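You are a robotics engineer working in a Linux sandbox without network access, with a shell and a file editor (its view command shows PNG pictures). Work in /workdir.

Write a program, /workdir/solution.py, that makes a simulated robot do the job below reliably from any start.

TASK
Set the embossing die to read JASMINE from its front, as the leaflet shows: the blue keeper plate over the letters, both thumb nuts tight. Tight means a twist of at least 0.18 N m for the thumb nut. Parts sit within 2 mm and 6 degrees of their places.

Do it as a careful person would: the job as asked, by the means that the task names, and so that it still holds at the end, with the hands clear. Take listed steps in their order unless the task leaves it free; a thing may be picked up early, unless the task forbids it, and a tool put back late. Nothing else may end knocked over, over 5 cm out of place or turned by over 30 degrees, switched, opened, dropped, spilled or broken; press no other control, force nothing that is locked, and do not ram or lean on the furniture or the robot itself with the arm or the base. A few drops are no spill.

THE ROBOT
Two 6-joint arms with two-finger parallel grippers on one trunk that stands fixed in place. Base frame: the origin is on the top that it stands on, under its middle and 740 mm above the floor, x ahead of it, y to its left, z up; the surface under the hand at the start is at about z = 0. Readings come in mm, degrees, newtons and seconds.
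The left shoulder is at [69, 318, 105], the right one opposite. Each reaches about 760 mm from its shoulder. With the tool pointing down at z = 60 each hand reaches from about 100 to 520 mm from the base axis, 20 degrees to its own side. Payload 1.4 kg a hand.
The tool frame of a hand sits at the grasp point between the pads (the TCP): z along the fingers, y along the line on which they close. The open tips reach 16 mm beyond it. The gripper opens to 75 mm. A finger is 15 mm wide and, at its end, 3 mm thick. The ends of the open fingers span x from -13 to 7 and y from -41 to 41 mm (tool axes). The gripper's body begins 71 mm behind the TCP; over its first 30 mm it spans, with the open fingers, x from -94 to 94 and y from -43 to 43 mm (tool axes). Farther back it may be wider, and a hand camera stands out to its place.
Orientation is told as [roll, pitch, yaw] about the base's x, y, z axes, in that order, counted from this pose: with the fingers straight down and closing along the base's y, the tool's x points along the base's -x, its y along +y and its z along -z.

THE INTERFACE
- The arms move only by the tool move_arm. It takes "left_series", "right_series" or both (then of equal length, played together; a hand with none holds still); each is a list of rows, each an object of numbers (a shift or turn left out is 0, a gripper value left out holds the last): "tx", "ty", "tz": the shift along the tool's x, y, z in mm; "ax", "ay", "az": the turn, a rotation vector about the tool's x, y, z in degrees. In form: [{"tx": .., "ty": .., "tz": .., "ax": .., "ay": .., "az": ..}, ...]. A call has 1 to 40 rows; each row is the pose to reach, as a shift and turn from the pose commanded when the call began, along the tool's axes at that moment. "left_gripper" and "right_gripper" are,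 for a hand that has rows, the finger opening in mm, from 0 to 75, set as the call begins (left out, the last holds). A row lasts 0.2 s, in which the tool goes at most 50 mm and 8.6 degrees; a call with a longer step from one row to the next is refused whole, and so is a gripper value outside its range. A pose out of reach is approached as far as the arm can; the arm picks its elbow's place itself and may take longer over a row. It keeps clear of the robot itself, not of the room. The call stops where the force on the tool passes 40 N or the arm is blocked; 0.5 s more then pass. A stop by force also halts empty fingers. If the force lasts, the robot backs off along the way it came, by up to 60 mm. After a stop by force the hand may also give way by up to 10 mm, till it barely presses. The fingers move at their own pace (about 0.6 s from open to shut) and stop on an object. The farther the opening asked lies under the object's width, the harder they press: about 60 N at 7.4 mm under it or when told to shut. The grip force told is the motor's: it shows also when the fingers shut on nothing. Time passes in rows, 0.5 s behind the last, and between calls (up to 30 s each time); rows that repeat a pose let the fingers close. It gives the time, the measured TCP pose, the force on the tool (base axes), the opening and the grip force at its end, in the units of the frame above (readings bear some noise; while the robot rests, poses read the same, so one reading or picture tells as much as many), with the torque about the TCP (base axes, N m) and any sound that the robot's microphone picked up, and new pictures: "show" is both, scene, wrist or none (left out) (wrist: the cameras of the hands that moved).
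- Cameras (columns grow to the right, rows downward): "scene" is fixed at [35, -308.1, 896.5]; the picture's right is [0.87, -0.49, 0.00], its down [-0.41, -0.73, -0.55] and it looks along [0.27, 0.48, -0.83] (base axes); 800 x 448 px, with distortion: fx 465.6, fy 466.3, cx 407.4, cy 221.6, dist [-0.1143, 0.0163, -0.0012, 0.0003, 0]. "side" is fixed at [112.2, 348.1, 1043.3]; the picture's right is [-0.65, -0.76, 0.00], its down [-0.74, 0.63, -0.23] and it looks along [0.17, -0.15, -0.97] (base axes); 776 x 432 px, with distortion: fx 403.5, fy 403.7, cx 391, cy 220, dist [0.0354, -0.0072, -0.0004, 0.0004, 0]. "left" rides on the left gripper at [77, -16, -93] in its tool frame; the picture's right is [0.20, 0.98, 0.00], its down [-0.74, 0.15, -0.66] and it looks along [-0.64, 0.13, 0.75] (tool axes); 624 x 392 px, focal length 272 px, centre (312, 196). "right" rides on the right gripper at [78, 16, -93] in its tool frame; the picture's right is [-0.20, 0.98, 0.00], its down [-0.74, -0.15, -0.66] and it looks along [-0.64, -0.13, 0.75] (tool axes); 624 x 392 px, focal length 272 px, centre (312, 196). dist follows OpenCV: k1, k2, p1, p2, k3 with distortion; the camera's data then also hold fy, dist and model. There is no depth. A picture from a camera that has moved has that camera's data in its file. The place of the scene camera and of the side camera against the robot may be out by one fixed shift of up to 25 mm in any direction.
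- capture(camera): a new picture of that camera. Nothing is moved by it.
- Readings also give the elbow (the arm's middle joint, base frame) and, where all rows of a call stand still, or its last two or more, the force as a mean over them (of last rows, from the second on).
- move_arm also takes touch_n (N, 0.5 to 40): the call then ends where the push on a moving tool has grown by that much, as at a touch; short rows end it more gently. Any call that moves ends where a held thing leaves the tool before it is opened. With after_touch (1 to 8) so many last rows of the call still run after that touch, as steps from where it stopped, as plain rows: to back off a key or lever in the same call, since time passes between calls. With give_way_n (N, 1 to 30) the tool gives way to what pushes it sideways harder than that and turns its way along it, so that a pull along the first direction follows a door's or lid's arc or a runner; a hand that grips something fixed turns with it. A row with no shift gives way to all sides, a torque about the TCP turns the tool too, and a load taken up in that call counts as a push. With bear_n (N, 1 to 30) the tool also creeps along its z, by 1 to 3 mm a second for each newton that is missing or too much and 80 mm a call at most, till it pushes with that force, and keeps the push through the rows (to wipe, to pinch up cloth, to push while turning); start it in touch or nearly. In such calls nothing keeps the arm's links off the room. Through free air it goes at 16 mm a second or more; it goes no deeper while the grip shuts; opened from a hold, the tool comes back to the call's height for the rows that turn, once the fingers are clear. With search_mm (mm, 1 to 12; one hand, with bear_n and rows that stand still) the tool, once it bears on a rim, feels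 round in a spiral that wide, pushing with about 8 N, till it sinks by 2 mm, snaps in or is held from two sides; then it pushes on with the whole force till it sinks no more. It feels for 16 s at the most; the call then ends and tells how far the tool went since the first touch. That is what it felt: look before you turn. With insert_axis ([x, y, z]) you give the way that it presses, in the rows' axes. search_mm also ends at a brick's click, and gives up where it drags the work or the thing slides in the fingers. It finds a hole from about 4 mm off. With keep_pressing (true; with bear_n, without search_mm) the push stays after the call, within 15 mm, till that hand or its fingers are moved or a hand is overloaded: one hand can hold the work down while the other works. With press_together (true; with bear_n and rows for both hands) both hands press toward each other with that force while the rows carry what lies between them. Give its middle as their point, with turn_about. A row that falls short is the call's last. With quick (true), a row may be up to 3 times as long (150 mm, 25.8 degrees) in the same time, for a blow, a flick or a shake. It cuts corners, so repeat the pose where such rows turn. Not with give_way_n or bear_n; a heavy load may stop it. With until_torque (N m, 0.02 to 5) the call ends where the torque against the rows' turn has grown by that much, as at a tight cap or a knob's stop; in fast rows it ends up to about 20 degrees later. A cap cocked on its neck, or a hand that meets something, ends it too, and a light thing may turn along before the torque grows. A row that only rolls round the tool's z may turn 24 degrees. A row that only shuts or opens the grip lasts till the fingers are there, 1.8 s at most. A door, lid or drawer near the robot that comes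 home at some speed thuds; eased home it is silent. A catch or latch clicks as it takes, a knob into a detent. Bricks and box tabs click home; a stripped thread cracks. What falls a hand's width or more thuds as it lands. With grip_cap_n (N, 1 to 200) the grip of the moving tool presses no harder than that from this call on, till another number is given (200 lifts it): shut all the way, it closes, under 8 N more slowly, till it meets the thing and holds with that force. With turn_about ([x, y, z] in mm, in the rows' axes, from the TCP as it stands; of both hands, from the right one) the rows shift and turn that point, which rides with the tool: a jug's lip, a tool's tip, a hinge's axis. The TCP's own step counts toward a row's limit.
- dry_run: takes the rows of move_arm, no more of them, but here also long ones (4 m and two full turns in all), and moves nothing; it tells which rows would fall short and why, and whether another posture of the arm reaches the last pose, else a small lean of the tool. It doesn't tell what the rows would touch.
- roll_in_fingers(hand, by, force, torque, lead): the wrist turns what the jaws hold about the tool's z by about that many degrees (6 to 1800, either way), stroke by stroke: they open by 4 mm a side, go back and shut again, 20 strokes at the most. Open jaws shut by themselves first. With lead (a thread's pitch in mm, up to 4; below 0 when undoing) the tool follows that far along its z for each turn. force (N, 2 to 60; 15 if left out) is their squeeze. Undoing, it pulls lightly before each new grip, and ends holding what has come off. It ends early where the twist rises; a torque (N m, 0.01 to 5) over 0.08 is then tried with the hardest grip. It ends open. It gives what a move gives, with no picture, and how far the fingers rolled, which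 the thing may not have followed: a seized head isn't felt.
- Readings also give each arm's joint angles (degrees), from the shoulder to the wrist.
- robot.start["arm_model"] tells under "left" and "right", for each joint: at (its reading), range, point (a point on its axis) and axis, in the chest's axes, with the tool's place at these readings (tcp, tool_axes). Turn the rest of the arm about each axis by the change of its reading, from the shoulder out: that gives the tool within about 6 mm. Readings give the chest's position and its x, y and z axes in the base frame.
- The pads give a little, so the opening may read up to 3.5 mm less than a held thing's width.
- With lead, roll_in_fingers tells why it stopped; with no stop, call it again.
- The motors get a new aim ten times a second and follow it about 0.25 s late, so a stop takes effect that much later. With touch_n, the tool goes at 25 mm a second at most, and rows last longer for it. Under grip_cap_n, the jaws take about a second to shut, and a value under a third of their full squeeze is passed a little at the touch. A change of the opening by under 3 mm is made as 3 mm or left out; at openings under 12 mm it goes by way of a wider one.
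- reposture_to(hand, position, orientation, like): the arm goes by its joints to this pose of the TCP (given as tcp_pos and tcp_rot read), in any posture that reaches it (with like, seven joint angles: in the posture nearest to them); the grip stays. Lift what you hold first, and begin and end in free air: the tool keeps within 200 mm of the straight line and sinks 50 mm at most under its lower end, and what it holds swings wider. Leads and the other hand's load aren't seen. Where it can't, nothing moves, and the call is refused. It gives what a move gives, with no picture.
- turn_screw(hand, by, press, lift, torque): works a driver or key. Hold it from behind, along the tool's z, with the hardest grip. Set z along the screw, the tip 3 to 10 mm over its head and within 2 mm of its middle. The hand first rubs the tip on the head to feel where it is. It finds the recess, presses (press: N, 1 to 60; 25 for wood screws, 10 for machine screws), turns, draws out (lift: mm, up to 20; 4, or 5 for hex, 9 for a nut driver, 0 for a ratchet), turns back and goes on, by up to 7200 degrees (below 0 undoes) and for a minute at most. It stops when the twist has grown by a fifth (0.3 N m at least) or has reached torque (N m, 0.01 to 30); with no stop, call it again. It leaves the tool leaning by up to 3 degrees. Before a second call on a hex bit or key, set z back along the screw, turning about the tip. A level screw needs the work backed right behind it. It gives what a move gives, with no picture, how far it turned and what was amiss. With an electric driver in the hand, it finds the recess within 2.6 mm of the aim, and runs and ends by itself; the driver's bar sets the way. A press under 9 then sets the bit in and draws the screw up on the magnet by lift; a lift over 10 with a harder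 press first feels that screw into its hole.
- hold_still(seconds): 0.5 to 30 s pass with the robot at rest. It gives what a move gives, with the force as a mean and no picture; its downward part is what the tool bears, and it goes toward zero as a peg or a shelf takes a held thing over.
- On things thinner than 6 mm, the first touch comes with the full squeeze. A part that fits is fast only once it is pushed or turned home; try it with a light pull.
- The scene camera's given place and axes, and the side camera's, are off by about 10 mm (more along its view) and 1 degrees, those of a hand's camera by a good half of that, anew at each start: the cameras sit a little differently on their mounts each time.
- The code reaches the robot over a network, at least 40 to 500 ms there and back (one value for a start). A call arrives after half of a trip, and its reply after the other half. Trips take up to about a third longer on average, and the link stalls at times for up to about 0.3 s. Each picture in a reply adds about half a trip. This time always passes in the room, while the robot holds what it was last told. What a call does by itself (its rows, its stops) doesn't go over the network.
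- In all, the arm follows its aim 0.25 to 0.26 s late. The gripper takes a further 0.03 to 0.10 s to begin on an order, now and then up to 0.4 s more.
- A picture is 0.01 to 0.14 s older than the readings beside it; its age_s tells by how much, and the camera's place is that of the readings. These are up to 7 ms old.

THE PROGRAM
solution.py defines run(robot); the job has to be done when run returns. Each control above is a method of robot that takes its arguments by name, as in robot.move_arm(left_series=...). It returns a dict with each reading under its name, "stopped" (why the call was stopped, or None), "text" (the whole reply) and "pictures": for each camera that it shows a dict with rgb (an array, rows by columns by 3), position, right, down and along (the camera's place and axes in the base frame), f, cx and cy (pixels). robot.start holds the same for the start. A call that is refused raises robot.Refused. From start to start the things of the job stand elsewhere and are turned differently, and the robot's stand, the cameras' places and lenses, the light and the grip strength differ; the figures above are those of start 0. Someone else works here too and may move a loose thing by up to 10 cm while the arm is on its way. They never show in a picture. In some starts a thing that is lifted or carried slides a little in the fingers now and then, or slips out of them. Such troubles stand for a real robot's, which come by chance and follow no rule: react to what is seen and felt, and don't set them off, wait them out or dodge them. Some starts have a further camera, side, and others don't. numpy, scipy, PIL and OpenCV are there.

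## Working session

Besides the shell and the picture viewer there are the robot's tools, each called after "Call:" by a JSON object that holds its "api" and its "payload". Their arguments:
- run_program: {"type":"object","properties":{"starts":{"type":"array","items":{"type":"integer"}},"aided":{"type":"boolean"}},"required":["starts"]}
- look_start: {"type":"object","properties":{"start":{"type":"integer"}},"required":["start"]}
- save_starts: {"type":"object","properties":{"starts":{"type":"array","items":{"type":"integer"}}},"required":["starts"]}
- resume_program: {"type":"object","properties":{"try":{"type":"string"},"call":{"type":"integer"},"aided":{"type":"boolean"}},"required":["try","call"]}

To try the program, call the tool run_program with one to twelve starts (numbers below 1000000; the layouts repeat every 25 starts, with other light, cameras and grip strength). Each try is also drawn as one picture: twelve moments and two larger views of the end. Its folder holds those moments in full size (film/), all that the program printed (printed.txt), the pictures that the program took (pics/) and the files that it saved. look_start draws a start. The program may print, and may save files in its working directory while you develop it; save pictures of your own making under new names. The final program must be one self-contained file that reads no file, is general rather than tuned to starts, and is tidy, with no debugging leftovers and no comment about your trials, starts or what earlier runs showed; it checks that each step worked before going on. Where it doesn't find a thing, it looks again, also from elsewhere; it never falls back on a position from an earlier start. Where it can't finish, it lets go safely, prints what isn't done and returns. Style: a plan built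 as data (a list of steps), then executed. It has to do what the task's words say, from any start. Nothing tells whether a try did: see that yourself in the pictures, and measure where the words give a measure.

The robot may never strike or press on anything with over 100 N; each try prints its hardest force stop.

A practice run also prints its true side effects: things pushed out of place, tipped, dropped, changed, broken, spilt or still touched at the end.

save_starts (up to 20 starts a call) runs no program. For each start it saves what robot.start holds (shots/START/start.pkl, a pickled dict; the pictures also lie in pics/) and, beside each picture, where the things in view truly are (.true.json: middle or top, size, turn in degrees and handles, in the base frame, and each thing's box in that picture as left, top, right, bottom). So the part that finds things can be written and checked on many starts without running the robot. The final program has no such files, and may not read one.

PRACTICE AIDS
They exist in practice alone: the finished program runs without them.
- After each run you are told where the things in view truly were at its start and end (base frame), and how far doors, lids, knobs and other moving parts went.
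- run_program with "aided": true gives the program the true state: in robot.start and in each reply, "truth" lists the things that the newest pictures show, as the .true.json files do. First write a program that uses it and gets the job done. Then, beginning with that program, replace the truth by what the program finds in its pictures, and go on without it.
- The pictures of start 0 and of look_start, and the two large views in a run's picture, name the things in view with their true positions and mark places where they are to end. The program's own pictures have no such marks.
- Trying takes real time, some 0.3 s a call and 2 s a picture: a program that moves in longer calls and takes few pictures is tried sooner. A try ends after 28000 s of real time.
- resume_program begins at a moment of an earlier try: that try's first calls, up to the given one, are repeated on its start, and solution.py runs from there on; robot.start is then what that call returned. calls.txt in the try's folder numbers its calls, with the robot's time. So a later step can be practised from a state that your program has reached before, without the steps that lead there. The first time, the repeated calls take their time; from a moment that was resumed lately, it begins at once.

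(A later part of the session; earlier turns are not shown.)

```bash
cd /workdir && cat dev/harness.py dev/lib.py dev/ed.py dev/ov.py
```

```text
# dev harness: logs, overlays, checkpoints at each step, resume
from dbg import *
import lib,traceback
CFG=dict(stop=None,resume=None)
def wrap_fn(owner,name,after=None,before=None):
    f=getattr(owner,name)
    def g(*a,**k):
        st=before(*a,**k) if before else None
        r=f(*a,**k)
        if after:after(r,st,*a,**k)
        return r
    setattr(owner,name,g)
LAST=[None]
def _bf(r,st,view,shape,*a,**k):LAST[0]=(r,shape)
wrap_fn(lib,'best_fit',_bf)
def tname(th):return {'block':f'letter {(th.letter or "").lower()} block','plate':'keeper plate','tray':'letter tray'}.get(th.kind)
def tru(th):
    if th.kind=='nut':return [(t['centre'],t['yaw'],t['tilt']) for t in TRUTH.get('nuts',[])]
    t=TRUTH.get(tname(th));return t and (t['centre'],t['yaw'],t['tilt'])
def _sp(r,st,b,h,v,th,near,span,turn=None):
    f=LAST[0];say('spot',h.side[0],th,span,'NONE' if r is None else gap(st,r),f and f'{f[0].share:.2f} {f[0].count}',th.pose[:3,3].round(),round(yaw_of(th.pose)),tru(th) or '')
    overlay('spot_'+th.kind,v,[(f[1],f[0].pose)] if f else [],1.5)
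def _sp0(b,h,v,th,*a):LAST[0]=None;return th.pose
wrap_fn(lib.Bench,'spot',_sp,_sp0)
FIT=[]
wrap_fn(lib,'fit',lambda r,st,*a,**k:FIT.append(r) or FIT.__delitem__(slice(0,-8)))
def _sd(r,st,b,h,v):
    say('die',h.side[0],'NONE' if r is None else gap(st,r),f'{FIT[-1].share:.2f} {FIT[-1].count}');overlay('die',v,[(die_shape,FIT[-1].pose)]+([(h.load.shape(True),h.tool@h.hold)] if h.load else []),1.5)
wrap_fn(lib.Bench,'see_die',_sd,lambda b,h,v:b.die.pose)
def _sh(v,st,h):
    say('held',gap(st,h.hold),' '.join(f'{f.share:.1f}/{f.count}' for f in FIT[-7:]),tru(h.load) or '');overlay('held',v,[(h.load.shape(True),h.tool@h.hold)],*((1.5,) if h.load.kind=='plate' else (3,(200,100,440,300))))
wrap_fn(lib,'see_held',_sh,lambda h:h.hold)
wrap_fn(lib,'take',None,lambda b,th,m:say('move',th,m.hand.side,f'cost {m.cost:.1f} tilt {180-lean_of(m.grasp):.0f}','final' if m.final else f'spot {m.goal[:3,3]} {yaw_of(m.goal):.0f} rim {by_rim(m.grasp)}'))
def _sa(r,st,b,h,th,where):
    say('again','NONE' if r is None else gap(where,r),f'{FIT[-1].share:.2f} {FIT[-1].count}');overlay('again',LOOK[0],[(th.shape(),FIT[-1].pose)],1.5)
LOOK=[None]
wrap_fn(lib.Hand,'look',lambda v,st,h:LOOK.__setitem__(0,v))
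wrap_fn(lib.Bench,'see_again',_sa)
wrap_fn(lib,'feel_down',lambda r,st,h,T,rad:say('feel',rad,gap(T,h.tool),h.force))
wrap_fn(lib,'work_in',lambda r,st,h,T,k:say('work_in',r,gap(T,h.tool)),lambda h,T,k:say('aimed',gap(T,h.tool)))
wrap_fn(lib,'nut_height',lambda r,st,b,h,n:say('nut height',r[1],f'{LAST[0][0].share:.2f}',tru(n)))
wrap_fn(lib,'stroke_poses',lambda r,*a:say('strokes',r[0].side,5*len(r[1]),round(180-lean_of(r[1][0]))))
wrap_fn(lib,'find_mount',lambda r,st,v,t:say('mount',round(r[1],2),gap(t,r[0])))
wrap_fn(lib.Bench,'find_front',lambda r,st,b:say('front',r,b.faces))
wrap_fn(lib.Bench,'find_leaflet',lambda r,st,b,m:say('leaflet',[(t.pose[:2,3],round(yaw_of(t.pose))) for t in b.all('leaflet')],tt('leaflet')))
wrap_fn(lib.Bench,'read_tray',lambda r,st,b:say('tray',[(t.letter,*t.pose[:2,3].round().astype(int).tolist(),round(yaw_of(t.pose)),t.margin) for t in b.all('block')]))
def _pl(r,st,h,poses,opening=None,may_stop=False,**o):
    if 'until_torque' in o or (opening in(0,lib.STROKE_GRIP)) or (len(poses)==1 and 'show' not in o):say('play',len(poses),opening,r,'w',h.width,h.reply[h.side+'_grip_force'],h.torque,h.force,extra(h.reply)[:120] if r else '')
wrap_fn(lib.Hand,'play',_pl)
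VIEWS=[]
wrap_fn(lib.Hand,'look',lambda v,st,h:VIEWS.append((NOW[0],h.side,v.rgb.astype(np.uint8),v.camera,h.mount,h.width)) if CFG.get('views') else None)
class Stop(BaseException):pass
def _pf(b,step):
    say('=====',step[0]);checkpoint((b,step[0]),step[0].split()[0]+step[0].split()[-1])
    if CFG['stop'] and CFG['stop'] in step[0]:raise Stop
wrap_fn(lib,'perform',None,_pf)
lib.print=lambda *a:(say(*a),'done' in a[0][:4] or print(*a))
def run(robot):
    try:
        if CFG['resume']:
            b,name=restore(robot,CFG['resume']);plan=lib.SURVEY+(lib.assembly(b) if not name.startswith('find') else [])
            if name.startswith('set'):plan=[p for p in plan if not(p[0].startswith('set') and p[2].seat is not None)];k=3
            else:k=[p[0] for p in plan].index(name)
            B=lib.Bench;lib.Bench=lambda r:b;lib.SURVEY=plan[k:]
            if not name.startswith('find'):lib.assembly=lambda b:[]
        lib.run(Spy(robot))
    except Stop:pass
    except Exception:
        say(traceback.format_exc());print(traceback.format_exc()[-700:])
    finally:
        save()
        if VIEWS:pickle.dump(VIEWS,open('views.pkl','wb'))
import glob,pickle,json,sys,time
for _f in sorted(glob.glob('/workdir/src/*.py')): exec(compile(open(_f).read(),_f,'exec'))
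np.set_printoptions(precision=2,suppress=True,linewidth=170)
def truth(s):
    d={}
    for f in glob.glob(f'/workdir/shots/{s}/pics/*.true.json'):
        for t in json.load(open(f))['things']: d[(t['name'],tuple(t['centre']))]=t
    return list(d.values())
def start(s): return pickle.load(open(f'/workdir/shots/{s}/start.pkl','rb'))
def rpy(r): return Rotation.from_euler('xyz',r,degrees=True).as_matrix()@TOOL_DOWN
def tcp(res,h): return pose(res[h+'_tcp_pos'],rpy(res[h+'_tcp_rot']))
def nominal(h):
    s=1 if h=='left' else -1
    R=np.array([[0.2036*s,0.979,0],[-0.7388,0.1536*s,-0.6563],[-0.6425,0.1338*s,0.7545]]).T
    return pose((77.5,-16*s,-92.8),Rotation.from_matrix(R).as_matrix())
def load(r): return pickle.load(open(f'/workdir/runs/{r}/log.pkl','rb'))
def draw(v,items,sc=1.5,gam=.7,box=None):
    x0,y0,x1,y1=box or (0,0,v.rgb.shape[1],v.rgb.shape[0])
    im=v.rgb*(.6+.4*v.clear[...,None])
    im=(255*(cv2.resize(im[y0:y1,x0:x1,::-1],None,fx=sc,fy=sc,interpolation=cv2.INTER_CUBIC).clip(0,255)/255)**gam).astype(np.uint8)
    for k,(shape,P) in enumerate(items):
        S=shape(apply(inverse(P),v.camera[:3,3]),v)
        for u in v.project(apply(P,S[:,:3])): 
            u=np.rint(((u-(x0,y0))+.5)*sc-.5).astype(int)
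            if 0<=u[0]<im.shape[1]-1 and 0<=u[1]<im.shape[0]-1: im[u[1]:u[1]+1+(sc>=2),u[0]:u[0]+1+(sc>=2)]=[(0,0,255),(0,255,0),(255,0,255)][k%3]
    return im
def sheet(ims,cols,name='/workdir/dev/m.png'):
    h=max(i.shape[0] for i in ims);w=max(i.shape[1] for i in ims)
    ims=[np.pad(i,((0,h-i.shape[0]),(0,w-i.shape[1]),(0,0))) for i in ims]
    while len(ims)%cols:ims.append(ims[0]*0)
    cv2.imwrite(name,np.vstack([np.hstack(ims[i:i+cols]) for i in range(0,len(ims),cols)]))
def plot(series,xr,yr,size=(260,200),title=''):
    im=np.full((size[1],size[0],3),255,np.uint8);f=lambda x,y:(int((x-xr[0])/(xr[1]-xr[0])*size[0]),int((yr[1]-y)/(yr[1]-yr[0])*size[1]))
    cv2.line(im,f(xr[0],0),f(xr[1],0),(180,)*3);cv2.line(im,f(0,yr[0]),f(0,yr[1]),(180,)*3);cv2.rectangle(im,(0,0),(size[0]-1,size[1]-1),(0,0,0))
    for k,(xs,ys) in enumerate(series):
        for x,y in zip(xs,ys):cv2.circle(im,f(x,y),2,[(255,0,0),(0,0,255),(0,150,0),(0,0,0)][k%4],-1)
    cv2.putText(im,title,(3,12),0,.4,(0,0,0));return im
def sub(f,a,b,c=1):
    f='/workdir/src/'+[n for n in __import__('os').listdir('/workdir/src') if n.startswith(str(f))][0]
    s=open(f).read(); assert a in s,(f,a[:80]); open(f,'w').write(s.replace(a,b,c))
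import sys,glob,cv2
sys.path.insert(0,'/workdir/dev')
from lib import sheet
run,cols,wd=sys.argv[1],int(sys.argv[2]),int(sys.argv[3]);ims=[]
for p in sys.argv[4:]:
    for f in sorted(glob.glob(f'/workdir/runs/{run}/{p}' if '/' in p else f'/workdir/runs/{run}/ov/*{p}*')):
        im=cv2.imread(f);im=cv2.resize(im,(wd,int(wd*im.shape[0]/im.shape[1])),interpolation=cv2.INTER_AREA);cv2.putText(im,f.split('/')[-1][:-4],(4,14),0,.5,(0,255,255),1);ims.append(im)
sheet(ims,cols)
```

```bash
cd /workdir && cat src/10_geo.py src/20_arm.py src/30_view.py src/32_edges.py dev/dbg.py
```

```text
import contextlib
import itertools

import cv2
import numpy as np
from scipy.optimize import least_squares, linear_sum_assignment
from scipy.sparse.csgraph import dijkstra
from scipy.spatial.transform import Rotation

# ---------------------------------------------------------------- poses (mm, degrees, 4 x 4 matrices, also in stacks)

UP = np.array([0.0, 0.0, 1.0])
TOOL_DOWN = np.diag([-1.0, 1.0, -1.0])


def rot(vector):
    vector = np.radians(np.asarray(vector, float))
    angle = np.linalg.norm(vector, axis=-1)[..., None, None] + 1e-12
    cross = np.zeros(vector.shape + (3,))
    cross[..., [2, 0, 1], [1, 2, 0]], cross[..., [1, 2, 0], [2, 0, 1]] = vector, -vector
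    return np.eye(3) + np.sin(angle) / angle * cross + (1 - np.cos(angle)) / angle ** 2 * cross @ cross


def rot_vector(matrix):
    matrix = matrix[..., :3, :3]
    return np.degrees(Rotation.from_matrix(matrix.reshape(-1, 3, 3)).as_rotvec()).reshape(matrix.shape[:-1])


def pose(position=(0, 0, 0), axes=np.eye(3)):
    result = np.zeros(np.broadcast_shapes(np.shape(position)[:-1], np.shape(axes)[:-2]) + (4, 4))
    result[..., :3, :3], result[..., :3, 3], result[..., 3, 3] = axes, position, 1
    return result


def flat(x, y, z, yaw=0.0):
    """A level pose."""
    return pose(np.stack(np.broadcast_arrays(x, y, z), -1), rot(np.multiply.outer(yaw, UP)))


def inverse(p):
    return np.linalg.inv(p)


def apply(p, points):
    points = np.asarray(points, float)
    return points @ np.swapaxes(p[..., :3, :3], -1, -2) + (p[..., None, :3, 3] if p.ndim > 2 and points.ndim > 1
                                                           else p[..., :3, 3])


def shifted(p, shift):
    """The pose moved along the base's axes."""
    return pose(p[..., :3, 3] + np.asarray(shift, float), p[..., :3, :3])


def nudge(step):
    """The small pose for six numbers: a shift and a rotation vector."""
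    return pose(step[..., :3], rot(step[..., 3:6]))


def gap(a, b):
    """Shift and turn, along the base's axes, that lead from pose a to pose b."""
    turn = rot_vector(b[..., :3, :3] @ np.swapaxes(a[..., :3, :3], -1, -2))
    return np.concatenate([b[..., :3, 3] - a[..., :3, 3], turn], -1)


def moved(p, step):
    """The pose after a shift and a turn about its own origin, both along the base's axes."""
    return pose(p[..., :3, 3] + step[..., :3], rot(step[..., 3:6]) @ p[..., :3, :3])


def yaw_of(p):
    return np.degrees(np.arctan2(p[1, 0], p[0, 0]))


def lean_of(p):
    return np.degrees(np.arccos(np.clip(p[2, 2], -1, 1)))


def wrap(angle, period=360.0):
    return (angle + period / 2) % period - period / 2


def norm(vector):
    return float(np.linalg.norm(vector))


def grid(xs, ys, z):
    return np.array([(x, y, z) for x in xs for y in ys], float)


# ---------------------------------------------------------------- the arms' geometry

SIDES = {"left": 1, "right": -1}
JOINT_LIMITS = np.array([[-148, 173], [-88, 118], [2, 175], [-88, 88], [2, 178], [-118, 118]], float)
JOINT_ZEROS = np.array([0, 0, 90, 0, 90, 0.0])
FLANGE = pose((131, 0, -44), np.array([[0, 0, 1], [0, 1, 0], [-1, 0, 0]]))


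def joint_layout(side):
    """Where each joint sits on the link before it, and its axis."""
    s = SIDES[side]
    return (np.array([(60, 300 * s, 105), (20, 0, 0), (0, 0, 264), (245, 0, 60), (74, 0, 0), (35.3, 0, 0)]),
            np.array([(0, 0, -s), (0, 1, 0), (0, 1, 0), (0, 1, 0), (0, 0, s), (-s, 0, 0)], float))


def link_poses(side, joints):
    """The poses of the six links and of the tool."""
    places, axes = joint_layout(side)
    steps = pose(places, rot(axes * (joints - JOINT_ZEROS)[..., None]))
    links = list(itertools.accumulate(np.moveaxis(steps, -3, 0), np.matmul))
    return links + [links[-1] @ FLANGE]


def solve_joints(side, tool):
    """The joint angles, elbow up, for a pose of the tool; NaN where it is out of reach."""
    s, x, z = SIDES[side], tool[..., :3, 0], tool[..., :3, 2]
    wrist = tool[..., :3, 3] - 166.3 * z - 44 * x - joint_layout(side)[0][0]
    swing = np.arctan2(wrist[..., 1], wrist[..., 0])
    outward = np.stack([np.cos(swing), np.sin(swing), 0 * swing], -1)
    yaw = np.arcsin(np.clip((z * np.cross(UP, outward)).sum(-1), -1, 1))
    pitch = np.arctan2(-z[..., 2], (z * outward).sum(-1))
    out = np.hypot(wrist[..., 0], wrist[..., 1]) - 20 - 74 * np.cos(pitch)
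    up = wrist[..., 2] + 74 * np.sin(pitch)
    upper, fore = 264.0, np.hypot(245, 60)
    cosine = (out ** 2 + up ** 2 - upper ** 2 - fore ** 2) / (2 * upper * fore)
    bend = np.arccos(np.where(np.abs(cosine) <= 1, cosine, np.nan))
    shoulder = np.arctan2(out, up) - np.arctan2(fore * np.sin(bend), upper + fore * np.cos(bend))
    elbow = bend + np.arctan2(60, 245)
    back = np.sin(pitch)[..., None] * outward + np.cos(pitch)[..., None] * UP
    roll = np.arctan2((x * np.cross(back, z)).sum(-1), -(x * back).sum(-1))
    return np.degrees(np.stack([-s * swing, shoulder, elbow, pitch - shoulder - elbow + np.pi / 2,
                                np.pi / 2 + s * yaw, -s * roll], -1))


# ---------------------------------------------------------------- pictures

def ramp(values, low, high):
    return np.clip((values - low) / (high - low), 0, 1).astype(np.float32)


class View:
    """A picture with its camera, and maps that tell how much each pixel looks like each material.
    Its softened copy has glare as a fourth colour."""

    def __init__(self, picture, camera=None):
        self.rgb = np.asarray(picture["rgb"], np.float32)
        self.focal = np.array([picture["f"], picture.get("fy", picture["f"])], float)
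        self.centre = np.array([picture["cx"], picture["cy"]], float) - 0.5
        self.dist = np.resize(np.r_[np.ravel(picture.get("dist", [])), np.zeros(5)], 5)
        told = pose(picture["position"], np.array([picture[k] for k in ("right", "down", "along")]).T)
        self.camera = told if camera is None else camera
        self.clear = np.ones(self.rgb.shape[:2], np.float32)
        self.soft = cv2.GaussianBlur(np.dstack([self.rgb, 100 * ramp(self.rgb[..., 0], 232, 255)]), (0, 0), 0.7)
        self.maps = {}

    def pixels(self, points):
        """Pixels of points that are given in the camera's own axes."""
        depth = np.maximum(points[..., 2], 1e-3)
        x, y = points[..., 0] / depth, points[..., 1] / depth
        if self.dist.any():
            k1, k2, p1, p2, k3 = self.dist
            r = np.minimum(x * x + y * y, 2.0)
            gain = 1 + r * (k1 + r * (k2 + r * k3))
            x, y = x * gain + 2 * p1 * x * y + p2 * (r + 2 * x * x), y * gain + p1 * (r + 2 * y * y) + 2 * p2 * x * y
        return np.clip(np.stack([x, y], -1) * self.focal + self.centre, -1e4, 1e4)

    def project(self, points):
        return self.pixels(apply(inverse(self.camera), points))

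    def on_level(self, pixel, z):
        """Where the ray of a hand camera's pixel meets the level z."""
        ray = self.camera[:3, :3] @ np.r_[(np.asarray(pixel) - self.centre) / self.focal, 1.0]
        return self.camera[:3, 3] + ray * (z - self.camera[2, 3]) / min(ray[2], -1e-3)

    @staticmethod
    def sample(image, pixels):
        pixels = np.asarray(pixels, np.float32)
        table = pixels if pixels.ndim == 3 else pixels.reshape(1, -1, 2)
        values = cv2.remap(image, table, None, cv2.INTER_LINEAR)
        return values if pixels.ndim == 3 else values[0]

    def looks(self, material, points):
        return self.sample(self.map(material), self.project(points))

    def map(self, material):
        if not self.maps:
            self.sort_colours()
        return self.clear if material == "clear" else self.maps[material]

    def sort_colours(self):
        """Colours count against that of the green top, which cancels the camera's cast."""
        log = cv2.GaussianBlur(np.log(self.soft + 10), (0, 0), 0.6)
        red, blue, light = log[..., 0] - log[..., 1], log[..., 2] - log[..., 1], log[..., 1]
        green = -(red + blue) / 2
        lit = (light > np.percentile(light, 35)) & (np.abs(red - blue) < 0.25) & (green < 0.2)
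        top = lit & (green > np.percentile(green[lit], 90) - 0.035)
        red, blue, light = red - np.median(red[top]), blue - np.median(blue[top]), light - np.median(light[top])
        table = 1 - ramp(np.hypot(red, blue), 0.045, 0.11)
        yellow = ramp(red - blue, 0.06, 0.2) * ramp(light, -1.8, -1.3)
        brightest = cv2.dilate(np.where(yellow > 0.5, np.minimum(light, -0.1), -2).astype(np.float32), np.ones((9, 9)))
        glare = self.soft[..., 3] / 100 * ramp(light, 0.05, 0.15)
        plain = (1 - table) * (1 - ramp(np.hypot(red - 0.09, blue - 0.12), 0.14, 0.25))
        maps = {"table": table,
                "grey": plain * ramp(blue - red, -0.04, 0.0) * ramp(light, -1.25, -0.85),
                "paper": plain * ramp(red - blue, -0.03, 0.02) * ramp(light, -0.6, -0.25) - 0.35,
                "blue": ramp(blue - red, 0.35, 0.7),
                "brass": np.maximum(glare, ramp(-blue, 0.3, 0.6) * ramp(-red - 0.45 * blue, -0.25, -0.1) * ramp(red, 0, 0.1)),
                "red": ramp(red + np.minimum(blue, 0), 0.2, 0.45),
                "dark": 1 - ramp(light, -1.15, -0.6),
                "ink": yellow * ramp(light - brightest, -0.7, -0.2)}
        self.maps = {name: (values * self.clear).astype(np.float32) for name, values in maps.items()}


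def search(views, pattern, centre, span, step, yaws, count=1, apart=40.0):
    """The best places [(score, pose)] of a pattern on the level of a centre and within span of it.
    A pattern is a list of (material, weight, points at one height)."""
    reach = int(max(np.linalg.norm(points[:, :2], axis=1).max() for _, _, points in pattern) / step) + 2
    half = np.ceil(np.broadcast_to(span, 2) / step).astype(int)
    xs, ys = (centre[k] + step * np.arange(-half[k] - reach, half[k] + reach + 1) for k in (0, 1))
    cells = np.stack(np.meshgrid(xs, ys, centre[2:], indexing="ij"), -1)[:, :, 0]
    layers = [sum(view.looks(material, cells + points[0, 2] * UP) for view in views) for material, _, points in pattern]
    best = np.full(tuple(2 * half + 1), -np.inf)
    best_yaw = np.zeros_like(best)
    for yaw in yaws:
        score = 0
        for layer, (_, weight, points) in zip(layers, pattern):
            kernel = np.zeros((2 * reach + 1,) * 2, np.float32)
            at = np.rint(points @ rot((0, 0, yaw)).T / step).astype(int) + reach
            np.add.at(kernel, (at[:, 0], at[:, 1]), weight / len(points))
            score = score + cv2.matchTemplate(layer, kernel, cv2.TM_CCORR)
        best_yaw[score > best] = yaw
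        best = np.maximum(best, score)
    xs, ys = xs[reach:-reach], ys[reach:-reach]
    found = []
    for _ in range(count):
        i, j = np.unravel_index(np.argmax(best), best.shape)
        found.append((float(best[i, j]), flat(xs[i], ys[j], centre[2], best_yaw[i, j])))
        best[np.hypot(xs[:, None] - xs[i], ys[None] - ys[j]) < apart] = -np.inf
    return found


def patch(half_x, half_y, z, hole=(0, 0), step=3.0):
    """Points that fill a level rectangle, but for one in its middle."""
    points = grid(*(np.linspace(-h, h, int(2 * h / step) + 1) if h else [0] for h in (half_x, half_y)), z)
    return points[(np.abs(points[:, 0]) >= hole[0]) | (np.abs(points[:, 1]) >= hole[1])]


def ring(inner, outer, z):
    points = patch(outer, outer, z, step=1.5)
    radius = np.linalg.norm(points[:, :2], axis=1)
    return points[(radius >= inner) & (radius <= outer)]


# ---------------------------------------------------------------- fitting a shape's edges to a picture

LIGHT, GREEN, BLUE, BRASS, ANY = range(5)
CUES = np.array([[0.3, 0.45, 0.25, 0], [-0.6, 1.7, -1.1, 0], [-1, 0, 1, 0], [0.75, 0.15, -0.9, 0.8], [0.3, 0.45, 0.25, 0]])


def edge(a, b, side, cue=LIGHT, step=2.5, weight=1.0):
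    """Samples of a straight edge: point, tangent, the way in which the cue rises, cue and weight."""
    a, b = np.array(a, float), np.array(b, float)
    length = norm(b - a)
    count = max(1, int((length - 1.5) / step))
    samples = np.tile([*(a + b) / 2, *(b - a) / length, *side, cue, weight], (count, 1))
    samples[:, :3] += (np.arange(count) - (count - 1) / 2)[:, None] * step * samples[:, 3:6]
    return samples


def rectangle(x0, x1, y0, y1, z, outward, cue=LIGHT, step=2.5, weight=1.0):
    """The four edges of a level rectangle; the cue rises outward (1) or inward (-1)."""
    corners = [(x0, y0, z), (x1, y0, z), (x1, y1, z), (x0, y1, z)]
    sides = outward * np.array([(0, -1, 0), (1, 0, 0), (0, 1, 0), (-1, 0, 0)])
    return np.vstack([edge(corners[k], corners[(k + 1) % 4], sides[k], cue, step, weight) for k in range(4)])


def circle(x, radius, z, outward, cue, count=24, weight=1.0):
    angles = np.arange(count) * 2 * np.pi / count
    return np.array([[x + radius * c, radius * s, z, -s, c, 0, outward * c, outward * s, 0, cue, weight]
                     for c, s in zip(np.cos(angles), np.sin(angles))])


def flanks(x, radius, z0, z1, eye, outward, cue, step=2.0, weight=1.0):
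    """The two outlines of an upright cylinder, seen from eye."""
    toward = np.arctan2(eye[1], eye[0] - x)
    spread = np.arccos(min(1.0, radius / max(np.hypot(eye[1], eye[0] - x), 1e-6)))
    ways = [np.array([np.cos(toward + s * spread), np.sin(toward + s * spread), 0]) for s in (-1, 1)]
    return np.vstack([edge(radius * w + (x, 0, z0), radius * w + (x, 0, z1), outward * w, cue, step, weight)
                      for w in ways])


def behind_boxes(points, eye, boxes, margin=-0.05):
    """Which points are hidden from the eye by boxes (x0, x1, y0, y1, z0, z1)."""
    boxes = np.asarray(boxes, float).reshape(-1, 3, 2)
    rays = eye - points
    rays = np.where(np.abs(rays) < 1e-9, 1e-9, rays)[:, None]
    a, b = (boxes[:, :, 0] - margin - points[:, None]) / rays, (boxes[:, :, 1] + margin - points[:, None]) / rays
    enter, leave = np.minimum(a, b).max(-1), np.maximum(a, b).min(-1)
    return ((enter < leave) & (leave > 0) & (enter < 1)).any(1)


def seek_edges(view, samples, reach):
    """For edge samples in the camera's axes: the pixels where the edge truly lies, its normals there,
    how plain it is, and how many pixels long a millimetre of it is."""
    at = view.pixels(samples[:, :3])
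    along = 10 * (view.pixels(samples[:, :3] + 0.1 * samples[:, 3:6]) - at)
    lengths = np.linalg.norm(along, axis=1) + 1e-12
    along /= lengths[:, None]
    normals = along[:, ::-1] * (1, -1)
    rising = ((view.pixels(samples[:, :3] + 0.1 * samples[:, 6:9]) - at) * normals).sum(1)
    normals *= np.where(rising < 0, -1, 1)[:, None]
    offsets = np.arange(-int(2 * reach) - 2, int(2 * reach) + 3) / 2
    lines = at[:, None] + offsets[None, :, None] * normals[:, None]
    colours = sum(view.sample(view.soft, lines + shift * along[:, None]) for shift in (-1.5, -0.5, 0.5, 1.5)) / 4
    cues = samples[:, 9].astype(int)
    profiles = (colours * CUES[cues][:, None]).sum(-1)
    slopes = (profiles[:, 2:] - profiles[:, :-2]) / (colours[..., :3].mean((1, 2))[:, None] + 25)
    slopes[cues == ANY] = np.abs(slopes[cues == ANY])
    offsets = offsets[2:-2]
    before, middle, after = slopes[:, :-2], slopes[:, 1:-1], slopes[:, 2:]
    peaks = np.where((middle >= before) & (middle > after), np.maximum(middle, 0), 0)
    pick = np.argmax(np.sqrt(peaks) * np.exp(-0.5 * (offsets / reach) ** 2), 1)
    rows = np.arange(len(pick))
    a, b, c = before[rows, pick], middle[rows, pick], after[rows, pick]
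    distance = offsets[pick] + 0.25 * np.clip((a - c) / np.minimum(a - 2 * b + c, -1e-9), -1, 1)
    return at + normals * distance[:, None], normals, peaks[rows, pick], lengths


def placed(samples, p):
    result = samples.copy()
    result[:, :3] = apply(p, samples[:, :3])
    result[:, 3:6], result[:, 6:9] = samples[:, 3:6] @ p[:3, :3].T, samples[:, 6:9] @ p[:3, :3].T
    return result


class Fit:
    """A fitted pose with its information matrix (shift and turn about its origin, base axes),
    the share of edge samples that agree, and their number."""

    def __init__(self, where, information, share, count):
        self.pose, self.information, self.share, self.count = where, information, share, count

    def merit(self):
        return self.count * (2 - 1 / max(self.share, 0.05)) if self.count else -np.inf


def fit(views, shape, guess, spread, reaches=(7, 5, 3.5, 2.5, 2), hidden=None, noise=0.5, start=(0, 0, 0)):
    """Move a shape onto its edges in the views, starting at a point of its guessed pose. shape(eye, view) gives
    the edge samples seen from eye, spread tells how far off the guess may be, hidden(points, eye) what is hidden."""
    prior = np.diag(1 / np.asarray(spread, float) ** 2) if np.ndim(spread) == 1 else spread
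    where, information, agree = guess @ pose(start), np.zeros((6, 6)), np.zeros(0)
    for reach in reaches:
        found = []
        for view in views:
            eye = view.camera[:3, 3]
            samples = shape(apply(inverse(where), eye), view)
            points = apply(where, samples[:, :3])
            keep = view.looks("clear", points) > 0.99
            if hidden is not None:
                keep &= ~hidden(points, eye)
            if keep.sum() > 3:
                samples = samples[keep]
                targets, normals, plain, lengths = seek_edges(view, placed(samples, inverse(view.camera) @ where), reach)
                found.append((view, samples[:, :3], targets, normals, samples[:, 10] * ramp(plain, 0.012, 0.06), lengths))
        if not found:
            break
        weights, lengths = (np.concatenate([f[k] for f in found]) for k in (4, 5))
        for _ in range(4):
            misses, slopes = [], []
            for view, points, targets, across, _, _ in found:
                points = apply(where, points)
                at = view.project(points)
                misses.append(((targets - at) * across).sum(1))
                slope = np.stack([((view.project(points + 0.01 * axis) - at) * across).sum(1) * 100
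                                  for axis in np.eye(3)], 1)
                slopes.append(np.c_[slope, np.radians(np.cross(points - where[:3, 3], slope))])
            misses, slopes = np.concatenate(misses), np.vstack(slopes)
            trust = weights * np.minimum(lengths / 1.5, 1.5) / (1 + (misses / (0.1 + 0.22 * reach)) ** 2) ** 1.5 / noise ** 2
            information = slopes.T @ (slopes * trust[:, None])
            step = np.linalg.solve(information + prior, slopes.T @ (trust * misses) + prior @ gap(where, guess))
            where = moved(where, step)
        agree = (np.abs(misses) < 0.8) & (weights > 0.1)
    return Fit(where, information, float(agree.mean()) if len(agree) else 0.0, int(agree.sum()))


# dev-only hooks: log calls, fits and overlays into the run folder
import lib,os
from lib import *
OUT=open('out.txt','w');LOG=[];T0=time.time()
def say(*a): print(f'[{NOW[0]}|{NOW[1]:.0f}s]',*a,file=OUT,flush=True)
NOW=[0,0.];TRUTH={}
class Spy:
    def __init__(s,r):s.r=r;s.start=r.start;s.Refused=r.Refused;s.keep(r.start)
    def keep(s,res):
        for t in res.get('truth') or []:
            k=t['name'] if 'nut' not in t['name'] else None
            if k:TRUTH[k]=t
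        if res.get('truth'):TRUTH['nuts']=[t for t in res['truth'] if 'nut' in t['name']]
    def __getattr__(s,n):
        f=getattr(s.r,n)
        def g(**kw):
            res=f(**kw);NOW[0]+=1;NOW[1]=res.get('t',NOW[1]);s.keep(res)
            if res.get('stopped'):say('STOPPED',n,res['stopped'])
            LOG.append((NOW[0],n,{k:v for k,v in kw.items() if 'series' not in k},{k:v for k,v in res.items() if k not in('pictures','truth')}))
            return res
        return g
def overlay(tag,v,items,sc=2,box=None):
    os.makedirs('ov',exist_ok=True);cv2.imwrite(f'ov/{NOW[0]:04d}_{tag}.jpg',draw(v,items,sc,.6,box),[1,88])
def tt(name):
    t=TRUTH.get(name);return t and (t['centre'],t['yaw'],t['tilt'],t['foot_top_z'])
def extra(res): return ' | '.join(l for l in res['text'].split('\n') if l and not l.startswith(('left_','right_','chest','t:')))[:400]
def save(): pickle.dump(LOG,open('log.pkl','wb'));say('real',time.time()-T0,'cpu',time.process_time())
STATE=[]
_note=lib.Hand.note
def note(s,reply):
    _note(s,reply);STATE.append((NOW[0],s.side,s.command,s.reading,s.anchored,reply.get(s.side+'_mean force'),s.force,s.torque,s.width))
lib.Hand.note=note
def save(): pickle.dump((LOG,STATE),open('log.pkl','wb'));say('real',time.time()-T0,'cpu',time.process_time())
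class _P(pickle.Pickler):
    def persistent_id(s,o): return 'robot' if isinstance(o,Spy) else None
def checkpoint(w,name):
    with open(f'ck_{name}_{NOW[0]}.pkl','wb') as f:_P(f).dump((w,NOW[0],TRUTH))
def restore(robot,path):
    spy=Spy(robot)
    class U(pickle.Unpickler):
        def persistent_load(s,i):return spy
    w,NOW[0],t=U(open(glob.glob('/workdir/runs/'+path)[0],'rb')).load();TRUTH.update(t);return w
```

```bash
cd /workdir && cat src/34_shapes.py src/35_patterns.py src/36_fingers.py src/40_room.py
```

```text
# ---------------------------------------------------------------- the shapes of the parts and of the fingers

# The die: origin in the middle of its top, x from the first pocket to the last, its front at -y.
DIE_TOP, DIE_HALF, BEVEL = 24.0, (126.0, 31.9), 0.6
LUG = (149.7, 15.4, -18.4)  # the end, the half width and the top of the lugs by which it is bolted down
POCKETS, POCKET_DEPTH = [20.0 * k for k in range(-3, 4)], 10.0
MOUTH, THROAT = (8.92, 12.9, 0.0), (8.32, 12.4, -1.15)  # half sizes and heights of a pocket's chamfer
STUDS, STUD_RADIUS, STUD_HEIGHT = (-106.0, 106.0), 3.85, 26.0


def die_boxes():
    (length, width), (a, b, _) = DIE_HALF, MOUTH
    walls = [-length] + [x + s * a for x in POCKETS for s in (-1, 1)] + [length]
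    return ([(-length, length, -width, width, -DIE_TOP, -POCKET_DEPTH)]
            + [(-length, length, y0, y1, -POCKET_DEPTH - 1, 0) for y0, y1 in ((-width, -b), (b, width))]
            + [(x0, x1, -b - 1, b + 1, -POCKET_DEPTH - 1, 0) for x0, x1 in zip(walls[::2], walls[1::2])])


def pocket_edges(eye):
    """The rim of each pocket and, on the walls that face the eye, the foot of the chamfer and of the wall."""
    (a, b, _), (c, d, z) = MOUTH, THROAT
    rims = np.vstack([rectangle(x - a, x + a, -b, b, 0, 1) for x in POCKETS])
    walls = np.vstack([rectangle(x - c, x + c, -d, d, level, way, weight=weight)
                       for x in POCKETS for level, way, weight in ((z, 1, 1), (-POCKET_DEPTH, -1, 0.5))])
    slant = ((walls[:, :3] - eye) * walls[:, 6:9]).sum(1) * np.where(walls[:, 2] == z, 1, -1)
    return np.vstack([rims, walls[slant > np.where(walls[:, 2] == z, 0.5, 0.05) * eye[2]]])


def die_shape(eye, view):
    eye = eye + BEVEL * UP
    (length, width), parts = DIE_HALF, [pocket_edges(eye)]
    for k, side in enumerate([(0, -1, 0), (1, 0, 0), (0, 1, 0), (-1, 0, 0)]):
        corners = [(-length, -width), (length, -width), (length, width), (-length, width)]
        (x0, y0), (x1, y1) = corners[k], corners[(k + 1) % 4]
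        facing = np.dot(side, eye - (x0, y0, 0)) > 0
        parts.append(edge((x0, y0, 0), (x1, y1, 0), side, ANY if facing else GREEN, 3.0))
        if facing and side[0] == 0:
            parts.append(edge((x0, y0, 2 * BEVEL - DIE_TOP), (x1, y1, 2 * BEVEL - DIE_TOP), side, ANY, 4.0, 0.5))
    (end, half, z), sides = LUG, [(0, -1, 0), (1, 0, 0), (0, 1, 0)]
    corners = [(length, -half, z), (end, -half, z), (end, half, z), (length, half, z)]
    for turn in (np.eye(3), rot(180 * UP)):
        parts += [edge(turn @ a, turn @ b, -turn @ side, step=2.0) for a, b, side in zip(corners, corners[1:], sides)]
    samples = np.vstack(parts)
    posts = [(x - 5, x + 5, -5, 5, 0, STUD_HEIGHT + 1) for x in STUDS]
    samples = placed(samples[~behind_boxes(samples[:, :3], eye, die_boxes() + posts)], pose(-BEVEL * UP))
    return np.vstack([samples] + [flanks(x, STUD_RADIUS, 4, STUD_HEIGHT - 1, eye, 1, ANY) for x in STUDS])


# A letter block: origin in the middle of its sole, x to the letter's right, y to its top.
BLOCK_BOXES = [(-8, 8, -12, 12, 0, 8.3), (-8, 8, -9, 9, 7, 26)]
BLOCK_SECTION = [(-12, 0), (12, 0), (12, 8.3), (9, 8.3), (9, 26), (-9, 26), (-9, 8.3), (-12, 8.3)]
LETTER_TOP, STROKE = 28.85, 1.3
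STROKES = {
    "J": [[(-0.8, 6.2), (4.3, 6.2), (4.3, -2.5), (3, -5.2), (0, -6.2), (-3, -5.2), (-4.5, -2.5)]],
    "A": [[(-5.2, -6.2), (0, 6.2), (5.2, -6.2)], [(-3.4, -2), (3.4, -2)]],
    "S": [[(4.3, 4), (2.5, 5.8), (0, 6.2), (-3, 5.5), (-4.4, 3.3), (-3, 1), (3, -1), (4.4, -3.3), (3, -5.5),
           (0, -6.2), (-2.5, -5.8), (-4.3, -4)]],
    "M": [[(-5.2, -6.2), (-5.2, 6.2), (0, -2), (5.2, 6.2), (5.2, -6.2)]],
    "I": [[(-2.6, 6.2), (2.6, 6.2)], [(0, 6.2), (0, -6.2)], [(-2.6, -6.2), (2.6, -6.2)]],
    "N": [[(-4.6, -6.2), (-4.6, 6.2), (4.6, -6.2), (4.6, 6.2)]],
    "E": [[(4.3, 6.2), (-4.5, 6.2), (-4.5, -6.2), (4.3, -6.2)], [(-4.5, 0), (3, 0)]],
    "T": [[(-5, 6.2), (5, 6.2)], [(0, 6.2), (0, -6.2)]],
    "O": [[(5.2 * np.cos(a), 6.2 * np.sin(a)) for a in np.linspace(0, 2 * np.pi, 13)]],
    "L": [[(-4, 6.2), (-4, -6.2), (4.3, -6.2)]],
}


def stroke_ends(letter):
    return np.array([(a, b) for line in STROKES[letter] for a, b in zip(line, line[1:])], float)


def stroke_distance(letter, points):
    ends = stroke_ends(letter)
    way, to = ends[:, 1] - ends[:, 0], points[:, None, :2] - ends[:, 0]
    along = np.clip((to * way).sum(-1) / (way * way).sum(-1), 0, 1)
    return np.linalg.norm(to - along[..., None] * way, axis=-1).min(1)


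def letter_edges(letter, eye):
    """The outline of a raised letter, on the sides that face away from the eye."""
    parts = []
    for a, b in stroke_ends(letter):
        across = np.r_[(b - a)[::-1] * (1, -1), 0] / norm(b - a)
        for side in (across, -across):
            weight = 0.7 if side @ eye < 0.25 * eye[2] else 0.15
            parts.append(edge((*a, LETTER_TOP) + STROKE * side, (*b, LETTER_TOP) + STROKE * side, -side,
                              step=1.8, weight=weight))
    samples = np.vstack(parts)
    return samples[stroke_distance(letter, samples) > STROKE - 0.1]


def block_shape(letter=None, outline=LIGHT):
    corners = list(zip(BLOCK_SECTION, BLOCK_SECTION[1:] + BLOCK_SECTION[:1]))
    normals = [np.array([0, z1 - z0, y0 - y1]) / np.hypot(z1 - z0, y1 - y0) for (y0, z0), (y1, z1) in corners]

    def shape(eye, view):
        parts = []
        for k, ((y0, z0), (y1, z1)) in enumerate(corners):
            seen, seen_before = (normals[n] @ (eye - (0, y0, z0)) > 0 for n in (k, k - 1))
            if seen and seen_before:
                parts.append(edge((-8, y0, z0), (8, y0, z0), normals[k] - normals[k - 1], ANY, 2, 0.4))
            elif seen != seen_before and k not in (3, 6):
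                parts.append(edge((-8, y0, z0), (8, y0, z0), normals[k - 1 if seen else k], outline, 2))
            for x in (-8, 8):
                end_seen = x * eye[0] > 64
                if seen != end_seen:
                    parts.append(edge((x, y0, z0), (x, y1, z1), normals[k] if end_seen else (x / 8, 0, 0), outline, 2))
                elif seen:
                    parts.append(edge((x, y0, z0), (x, y1, z1), normals[k] - (x / 8, 0, 0), ANY, 2, 0.3))
        samples = np.vstack(parts)
        samples = samples[~behind_boxes(samples[:, :3], eye, BLOCK_BOXES + [(-4.5, 4.5, -6, 6, 26.5, LETTER_TOP)])]
        return np.vstack([samples, letter_edges(letter, eye)]) if letter and eye[2] > 40 else samples
    return shape


# The keeper plate and the thumb nut: origin in the middle of the underside.
PLATE_HALF, PLATE_TOP, WINDOW_HALF, PLATE_HOLE = (123.6, 23.4), 7.9, (69.6, 10.3), 4.3
PLATE_BOXES = [(-123.6, 123.6, -23.4, -10.3, 0, 7.9), (-123.6, 123.6, 10.3, 23.4, 0, 7.9),
               (-123.6, -69.6, -11, 11, 0, 7.9), (69.6, 123.6, -11, 11, 0, 7.9)]
NUT_RADIUS, NUT_HUB, NUT_TOP, NUT_HOLE = 14.2, 6.3, 18.0, 4.0


def plate_shape(eye, view):
    parts = []
    for (a, b), outward in ((PLATE_HALF, 1), (WINDOW_HALF, -1)):
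        corners = [(-a, -b), (a, -b), (a, b), (-a, b), (-a, -b)]
        for p, q, side in zip(corners, corners[1:], outward * np.array([(0, -1, 0), (1, 0, 0), (0, 1, 0), (-1, 0, 0)])):
            facing = side @ (eye - (*p, 0)) > 0
            z = 0.3 if facing else PLATE_TOP
            parts.append(edge((*p, z), (*q, z), -side, BLUE, 3))
            if facing:
                parts.append(edge((*p, PLATE_TOP), (*q, PLATE_TOP), -side, ANY, 3, 0.3))
    samples = np.vstack(parts)
    samples = samples[~behind_boxes(samples[:, :3], eye, PLATE_BOXES)]
    return np.vstack([samples] + [circle(x, PLATE_HOLE, PLATE_TOP, 1, ANY, 16) for x in STUDS])


def nut_shape(eye, view):
    top, under = (circle(0, NUT_RADIUS, z, -1, BRASS, 36) for z in (NUT_TOP, NUT_HUB))
    near = ((eye - top[:, :3]) * top[:, 6:9]).sum(1) < 0
    top[near, 9:] = ANY, 0.4
    return np.vstack([top, under[near], circle(0, NUT_HOLE, NUT_TOP, 1, ANY, 16),
                      flanks(0, NUT_RADIUS, NUT_HUB, NUT_TOP, eye, -1, BRASS)])


# ---------------------------------------------------------------- how the things look from afar

def leaflet_line(z, x0, x1):
    """Points across the leaning leaflet at one height, on both sides of its middle."""
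    xs = np.arange(x0, x1, 6.0)
    return grid(np.r_[-xs, xs], [(z - 133) * 0.49], z)


def letter_pattern(letter):
    points = patch(7, 8, LETTER_TOP, step=0.7)
    distance = stroke_distance(letter, points)
    return [("ink", 1, points[distance < 1]), ("ink", -1, points[distance > 2])]


PATTERNS = {
    "die": [("grey", 0.6, patch(122, 29, -2)), ("grey", 0.1, patch(138, 10, -19, hole=(128, 99))),
            ("table", 0.35, patch(120, 56, -14, hole=(999, 40))), ("table", 0.15, patch(168, 40, -14, hole=(150, 99))),
            ("table", -0.5, patch(122, 29, -2)), ("grey", -0.2, patch(120, 50, -14, hole=(999, 38)))],
    "tray": [("grey", 0.45, patch(136, 64, 10)), ("table", -0.5, patch(136, 64, 10)),
             ("table", 0.55, patch(160, 87, 7, hole=(146, 73))), ("dark", 0.2, patch(105, 40, 20))],
    "plate": [("blue", 0.8, patch(122, 22, 8, hole=(74, 12))), ("blue", -0.3, patch(66, 4, 6)),
              ("blue", -0.6, patch(142, 44, 6, hole=(130, 31))), ("table", 0.2, patch(142, 48, -4, hole=(132, 36)))],
    "nut": [("brass", 0.7, ring(4, 12, 14)), ("brass", -0.7, ring(24, 32, 10)), ("table", 0.3, ring(24, 36, 10))],
    "block": [("dark", 0.8, patch(7, 8, 24, step=1.5)), ("ink", 1, patch(5, 6, LETTER_TOP, step=1.5)),
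              ("dark", -0.6, ring(24, 30, 14)), ("ink", -1, ring(11, 16, LETTER_TOP))],
    "leaflet": [("paper", 0.2, leaflet_line(z, 0, 205)) for z in (8, 70, 135, 200, 259)]
               + [("paper", -0.1, leaflet_line(z, 218, 250)) for z in (40, 135, 230)]
               + [("paper", -0.25, leaflet_line(282, 0, 205)), ("table", 0.25, leaflet_line(-14, 0, 205))],
    **{letter: letter_pattern(letter) for letter in STROKES},
}
LEVELS = {"die": (DIE_TOP,), "tray": (0,), "plate": (14, 0), "nut": (0,), "block": (2,), "leaflet": (0,)}


# A finger: tool axes, y counted outward from its pad.
FINGER_OUTER = np.array([(6.64, 2.81, 14.13), (6.87, 5.53, -2.5), (7.54, 6.8, -12.32), (8.39, 22.75, -52.81)])
FINGER_BACK = np.array([(1.06, 0, 16.45), (-4.84, 0, 16.2), (-17.47, 0, 2.12), (-38.35, 1.29, -21.89),
                        (-53.33, 2.24, -38.79)])
FINGER_FRONT = np.array([(7.13, 0, 14.15), (8.11, 0.08, -0.23), (0.79, 1.27, -29.58), (0.38, 2.69, -58.04)])
FINGER_TIP = np.array([5.91, 1.0, 16.23])


def finger_shape(eye, view):
    parts = []
    for side in (-1, 1):
        inner = FINGER_BACK if side * eye[1] < view.opening / 2 else FINGER_FRONT
        samples = np.vstack([edge(a, b, (0, way, 0), step=2.0) for line, way in ((FINGER_OUTER, 1), (inner, -1))
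                             for a, b in zip(line, line[1:])] + [[*FINGER_TIP, 0, 1, 0, -0.6, 0, 0.8, LIGHT, 3]])
        samples[:, 1] += view.opening / 2
        samples[:, [1, 4, 7]] *= side
        parts.append(samples)
    return np.vstack(parts)


def mask_fingers(view, mount, opening):
    """Strike the gripper's own pixels from a hand camera's view."""
    base = [(x, y, -66) for x in (9, -90) for y in (2, 24)]
    finger = np.vstack([FINGER_OUTER, FINGER_BACK, FINGER_FRONT, FINGER_TIP, base]) + (0, opening / 2, 0)
    body = [(x, y, z) for x in (-94, 14) for y in (-50, 50) for z in (-64, -95)]
    covered = np.zeros(view.clear.shape, np.uint8)
    for points in (finger, finger * (1, -1, 1), body):
        hull = cv2.convexHull(np.rint(view.pixels(apply(inverse(mount), points))).astype(np.int32))
        cv2.fillConvexPoly(covered, hull, 1)
    view.clear = 1 - cv2.dilate(covered, np.ones((7, 7), np.uint8)).astype(np.float32)
    view.clear[[0, 1, -2, -1]] = view.clear[:, [0, 1, -2, -1]] = 0


def find_mount(views, told):
    """The hand camera's true place on the tool, from the outline of the fingers."""
    across, along = np.arange(-22, 23, 1.5), np.arange(-30, 31, 3)
    shifts = np.stack(np.meshgrid(across, across, along), -1).reshape(-1, 3)
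    score = 0
    for view in views[:2]:
        samples = placed(finger_shape(told[:3, 3], view)[::2], inverse(told))
        light = np.log(view.soft[..., :3].mean(2) + 10)
        outside, inside = (view.sample(light, view.pixels(samples[:, :3] + s * samples[:, 6:9] + shifts[:, None]))
                           for s in (1.5, -1.5))
        score = score + np.clip(outside - inside, -0.5, 0.5).sum(1)
    for view in views:
        view.camera = told
    lever = np.eye(6)
    lever[:3, 3:] = np.radians(np.cross(np.eye(3), told[:3, 3]).T)
    prior = lever.T @ np.diag(1 / np.array([10, 10, 10, 0.6, 0.6, 0.6]) ** 2) @ lever
    result = fit(views, finger_shape, pose(told[:3, :3] @ shifts[np.argmax(score)]), prior, (7, 6, 5, 4, 3, 2, 2))
    return inverse(result.pose) @ told, result.share


# ---------------------------------------------------------------- the things on the bench, and room to move

SOLIDS = {
    "die": [(-126, 126, -32, 32, -DIE_TOP, 0), (-150, 150, -16, 16, -DIE_TOP, -12)]
           + [(x - 4, x + 4, -4, 4, 0, STUD_HEIGHT) for x in STUDS],
    "tray": [(-140, 140, -68, 68, 0, 4)] + [(-140, 140, y - 3, y + 3, 0, 14) for y in (-65, 65)]
            + [(x - 3, x + 3, -68, 68, 0, 14) for x in (-137, 137)],
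    "block": [(-8, 8, -12, 12, 0, 8.3), (-8, 8, -9, 9, 7, 29)],
    "rest": [(-91, 91, -7, 7, 0, 14)] + [(x - 6, x + 6, -36, 36, 0, 14) for x in (-85, 85)],
    "plate": PLATE_BOXES,
    "nut": [(-13.5, 13.5, -13.5, 13.5, 0, NUT_TOP)],
    "leaflet": [(-210, 210, 0.49 * z - 64, 127 - 0.2 * z, z, z + 19) for z in range(0, 266, 19)],
    "pole": [(-42, 42, -42, 42, 0, 75), (-22, 22, -22, 22, 0, 900)],
}
# Balls (x, y, z, radius) that cover a finger, y counted outward from its pad, and the rest of the hand.
FINGER_BALLS = np.array([(x, y, z, r) for xs, y, z, r in (
    ((4.5, -3), 1.5, 14.3, 2), ((4, -4, -11), 2.3, 6, 3), ((3, -8, -19), 3, -4, 4), ((2, -13, -27), 4, -15, 5.5),
    ((0, -19, -37), 7, -28, 8), ((-3, -26, -48), 10, -43, 11), ((-5, -30, -56, -80), 11, -60, 14)) for x in xs])
HAND_BALLS = np.array([(x, y, -82, 13) for x in (-77, -53, -29, -5) for y in (-35, 35)]
                      + [(x, y, -98, 27) for x in (-66, -20) for y in (-16, 16)]
                      + [(-44, 0, -130, 42), (-44, 0, -170, 45), (25, 0, -108, 20), (52, 0, -106, 20)]
                      + [(84, y, -95, 11.5) for y in (-20, 0, 20)] + [(72, y, -108, 19) for y in (-15, 15)], float)
LINK_BALLS = [(1, (0, 0, z), 52) for z in (0, 66, 132, 198)] + [(2, (0, 0, 0), 58)] \
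    + [(2, (x, 0, 60), 50) for x in (45, 95, 145, 195, 245)] + [(3, (60, 0, 0), 52)]


class Thing:
    """Something on the bench. Its margin tells how far off its pose may be."""

    def __init__(self, kind, where, margin=0.0, letter=None):
        self.kind, self.pose, self.margin, self.letter = kind, where, margin, letter
        self.seat = None  # its place on the die, once it is there

    def __str__(self):
        return f"letter {self.letter or 'block'}" if self.kind == "block" else self.kind

    def balls(self):
        """Balls that cover the thing while it is carried."""
        if self.kind == "plate":
            return np.array([(x, y, 4, 6) for x in np.linspace(-119, 119, 13) for y in (-19, 19)])
        return np.array([(0, 0, 9, 13.0), (0, 0, 19 if self.kind == "block" else 9, 12)])

    def distance(self, points):
        boxes = np.array(SOLIDS[self.kind], float).reshape(-1, 3, 2)
        outside = np.abs(apply(inverse(self.pose), points)[..., None, :] - boxes.mean(2)) - np.ptp(boxes, axis=2) / 2
        distances = np.linalg.norm(np.maximum(outside, 0), axis=-1) + np.minimum(outside.max(-1), 0)
        return distances.min(-1) - self.margin

    def shape(self, held=False):
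        if self.kind == "block":
            return block_shape(self.letter, ANY if held else LIGHT)
        return {"die": die_shape, "plate": plate_shape, "nut": nut_shape}[self.kind]

    def hides(self, points, eye):
        local = inverse(self.pose)
        return behind_boxes(apply(local, points), apply(local, eye), SOLIDS[self.kind], 0.5)


def apart(thing, other):
    return norm(thing.pose[:2, 3] - other.pose[:2, 3])


def arm_balls(links, tools, opening, extra=()):
    """Centres and radii of balls that cover an arm; extra balls ride with its tool."""
    finger = FINGER_BALLS + (0, opening / 2, 0, 0)
    hand = np.vstack([finger, finger * (1, -1, 1, 1), HAND_BALLS, *extra])
    centres = [apply(tools, hand[:, :3])] + [apply(links[k], at)[:, None] for k, at, _ in LINK_BALLS]
    return np.concatenate(centres, 1), np.r_[hand[:, 3], [radius for _, _, radius in LINK_BALLS]]


def clearance(centres, radii, things, others=None, wary=0.0, enough=60.0):
    """For each set of balls: how far it keeps from the bench top, the things and other balls; wary swells the things."""
    free = np.minimum(centres[..., 2] - radii, enough)
    for thing in things:
        extent = norm(np.abs(np.reshape(SOLIDS[thing.kind], (-1, 3, 2))).max((0, 2))) + thing.margin + enough
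        near = np.linalg.norm(centres - thing.pose[:3, 3], axis=-1) - radii < extent
        if near.any():
            free[near] = np.minimum(free[near], thing.distance(centres[near]) - radii[np.nonzero(near)[1]] - wary)
    for centre, radius in zip(*others) if others else ():
        free = np.minimum(free, np.linalg.norm(centres - centre, axis=-1) - radii - radius)
    return free.min(1)


def between(a, b, step):
    return np.linspace(a, b, int(np.abs(b - a).max() / step) + 2)


def shortest_way(nodes, passable):
    """The cheapest chain of passable joint-space legs from the first node to the last, or None."""
    costs = np.linalg.norm((nodes[:, None] - nodes) * (1, 1, 0.8, 0.5, 0.4, 0.25), axis=-1) + 4
    checked = set()
    for _ in range(400):
        total, before = dijkstra(costs, indices=0, return_predecessors=True)
        if not np.isfinite(total[-1]):
            return None
        chain = [len(nodes) - 1]
        while chain[0]:
            chain.insert(0, before[chain[0]])
        for leg in zip(chain, chain[1:]):
            if leg not in checked and not passable(nodes[leg[0]], nodes[leg[1]]):
                costs[leg] = np.inf
                break
            checked.add(leg)
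        else:
            return nodes[chain]
    return None
```

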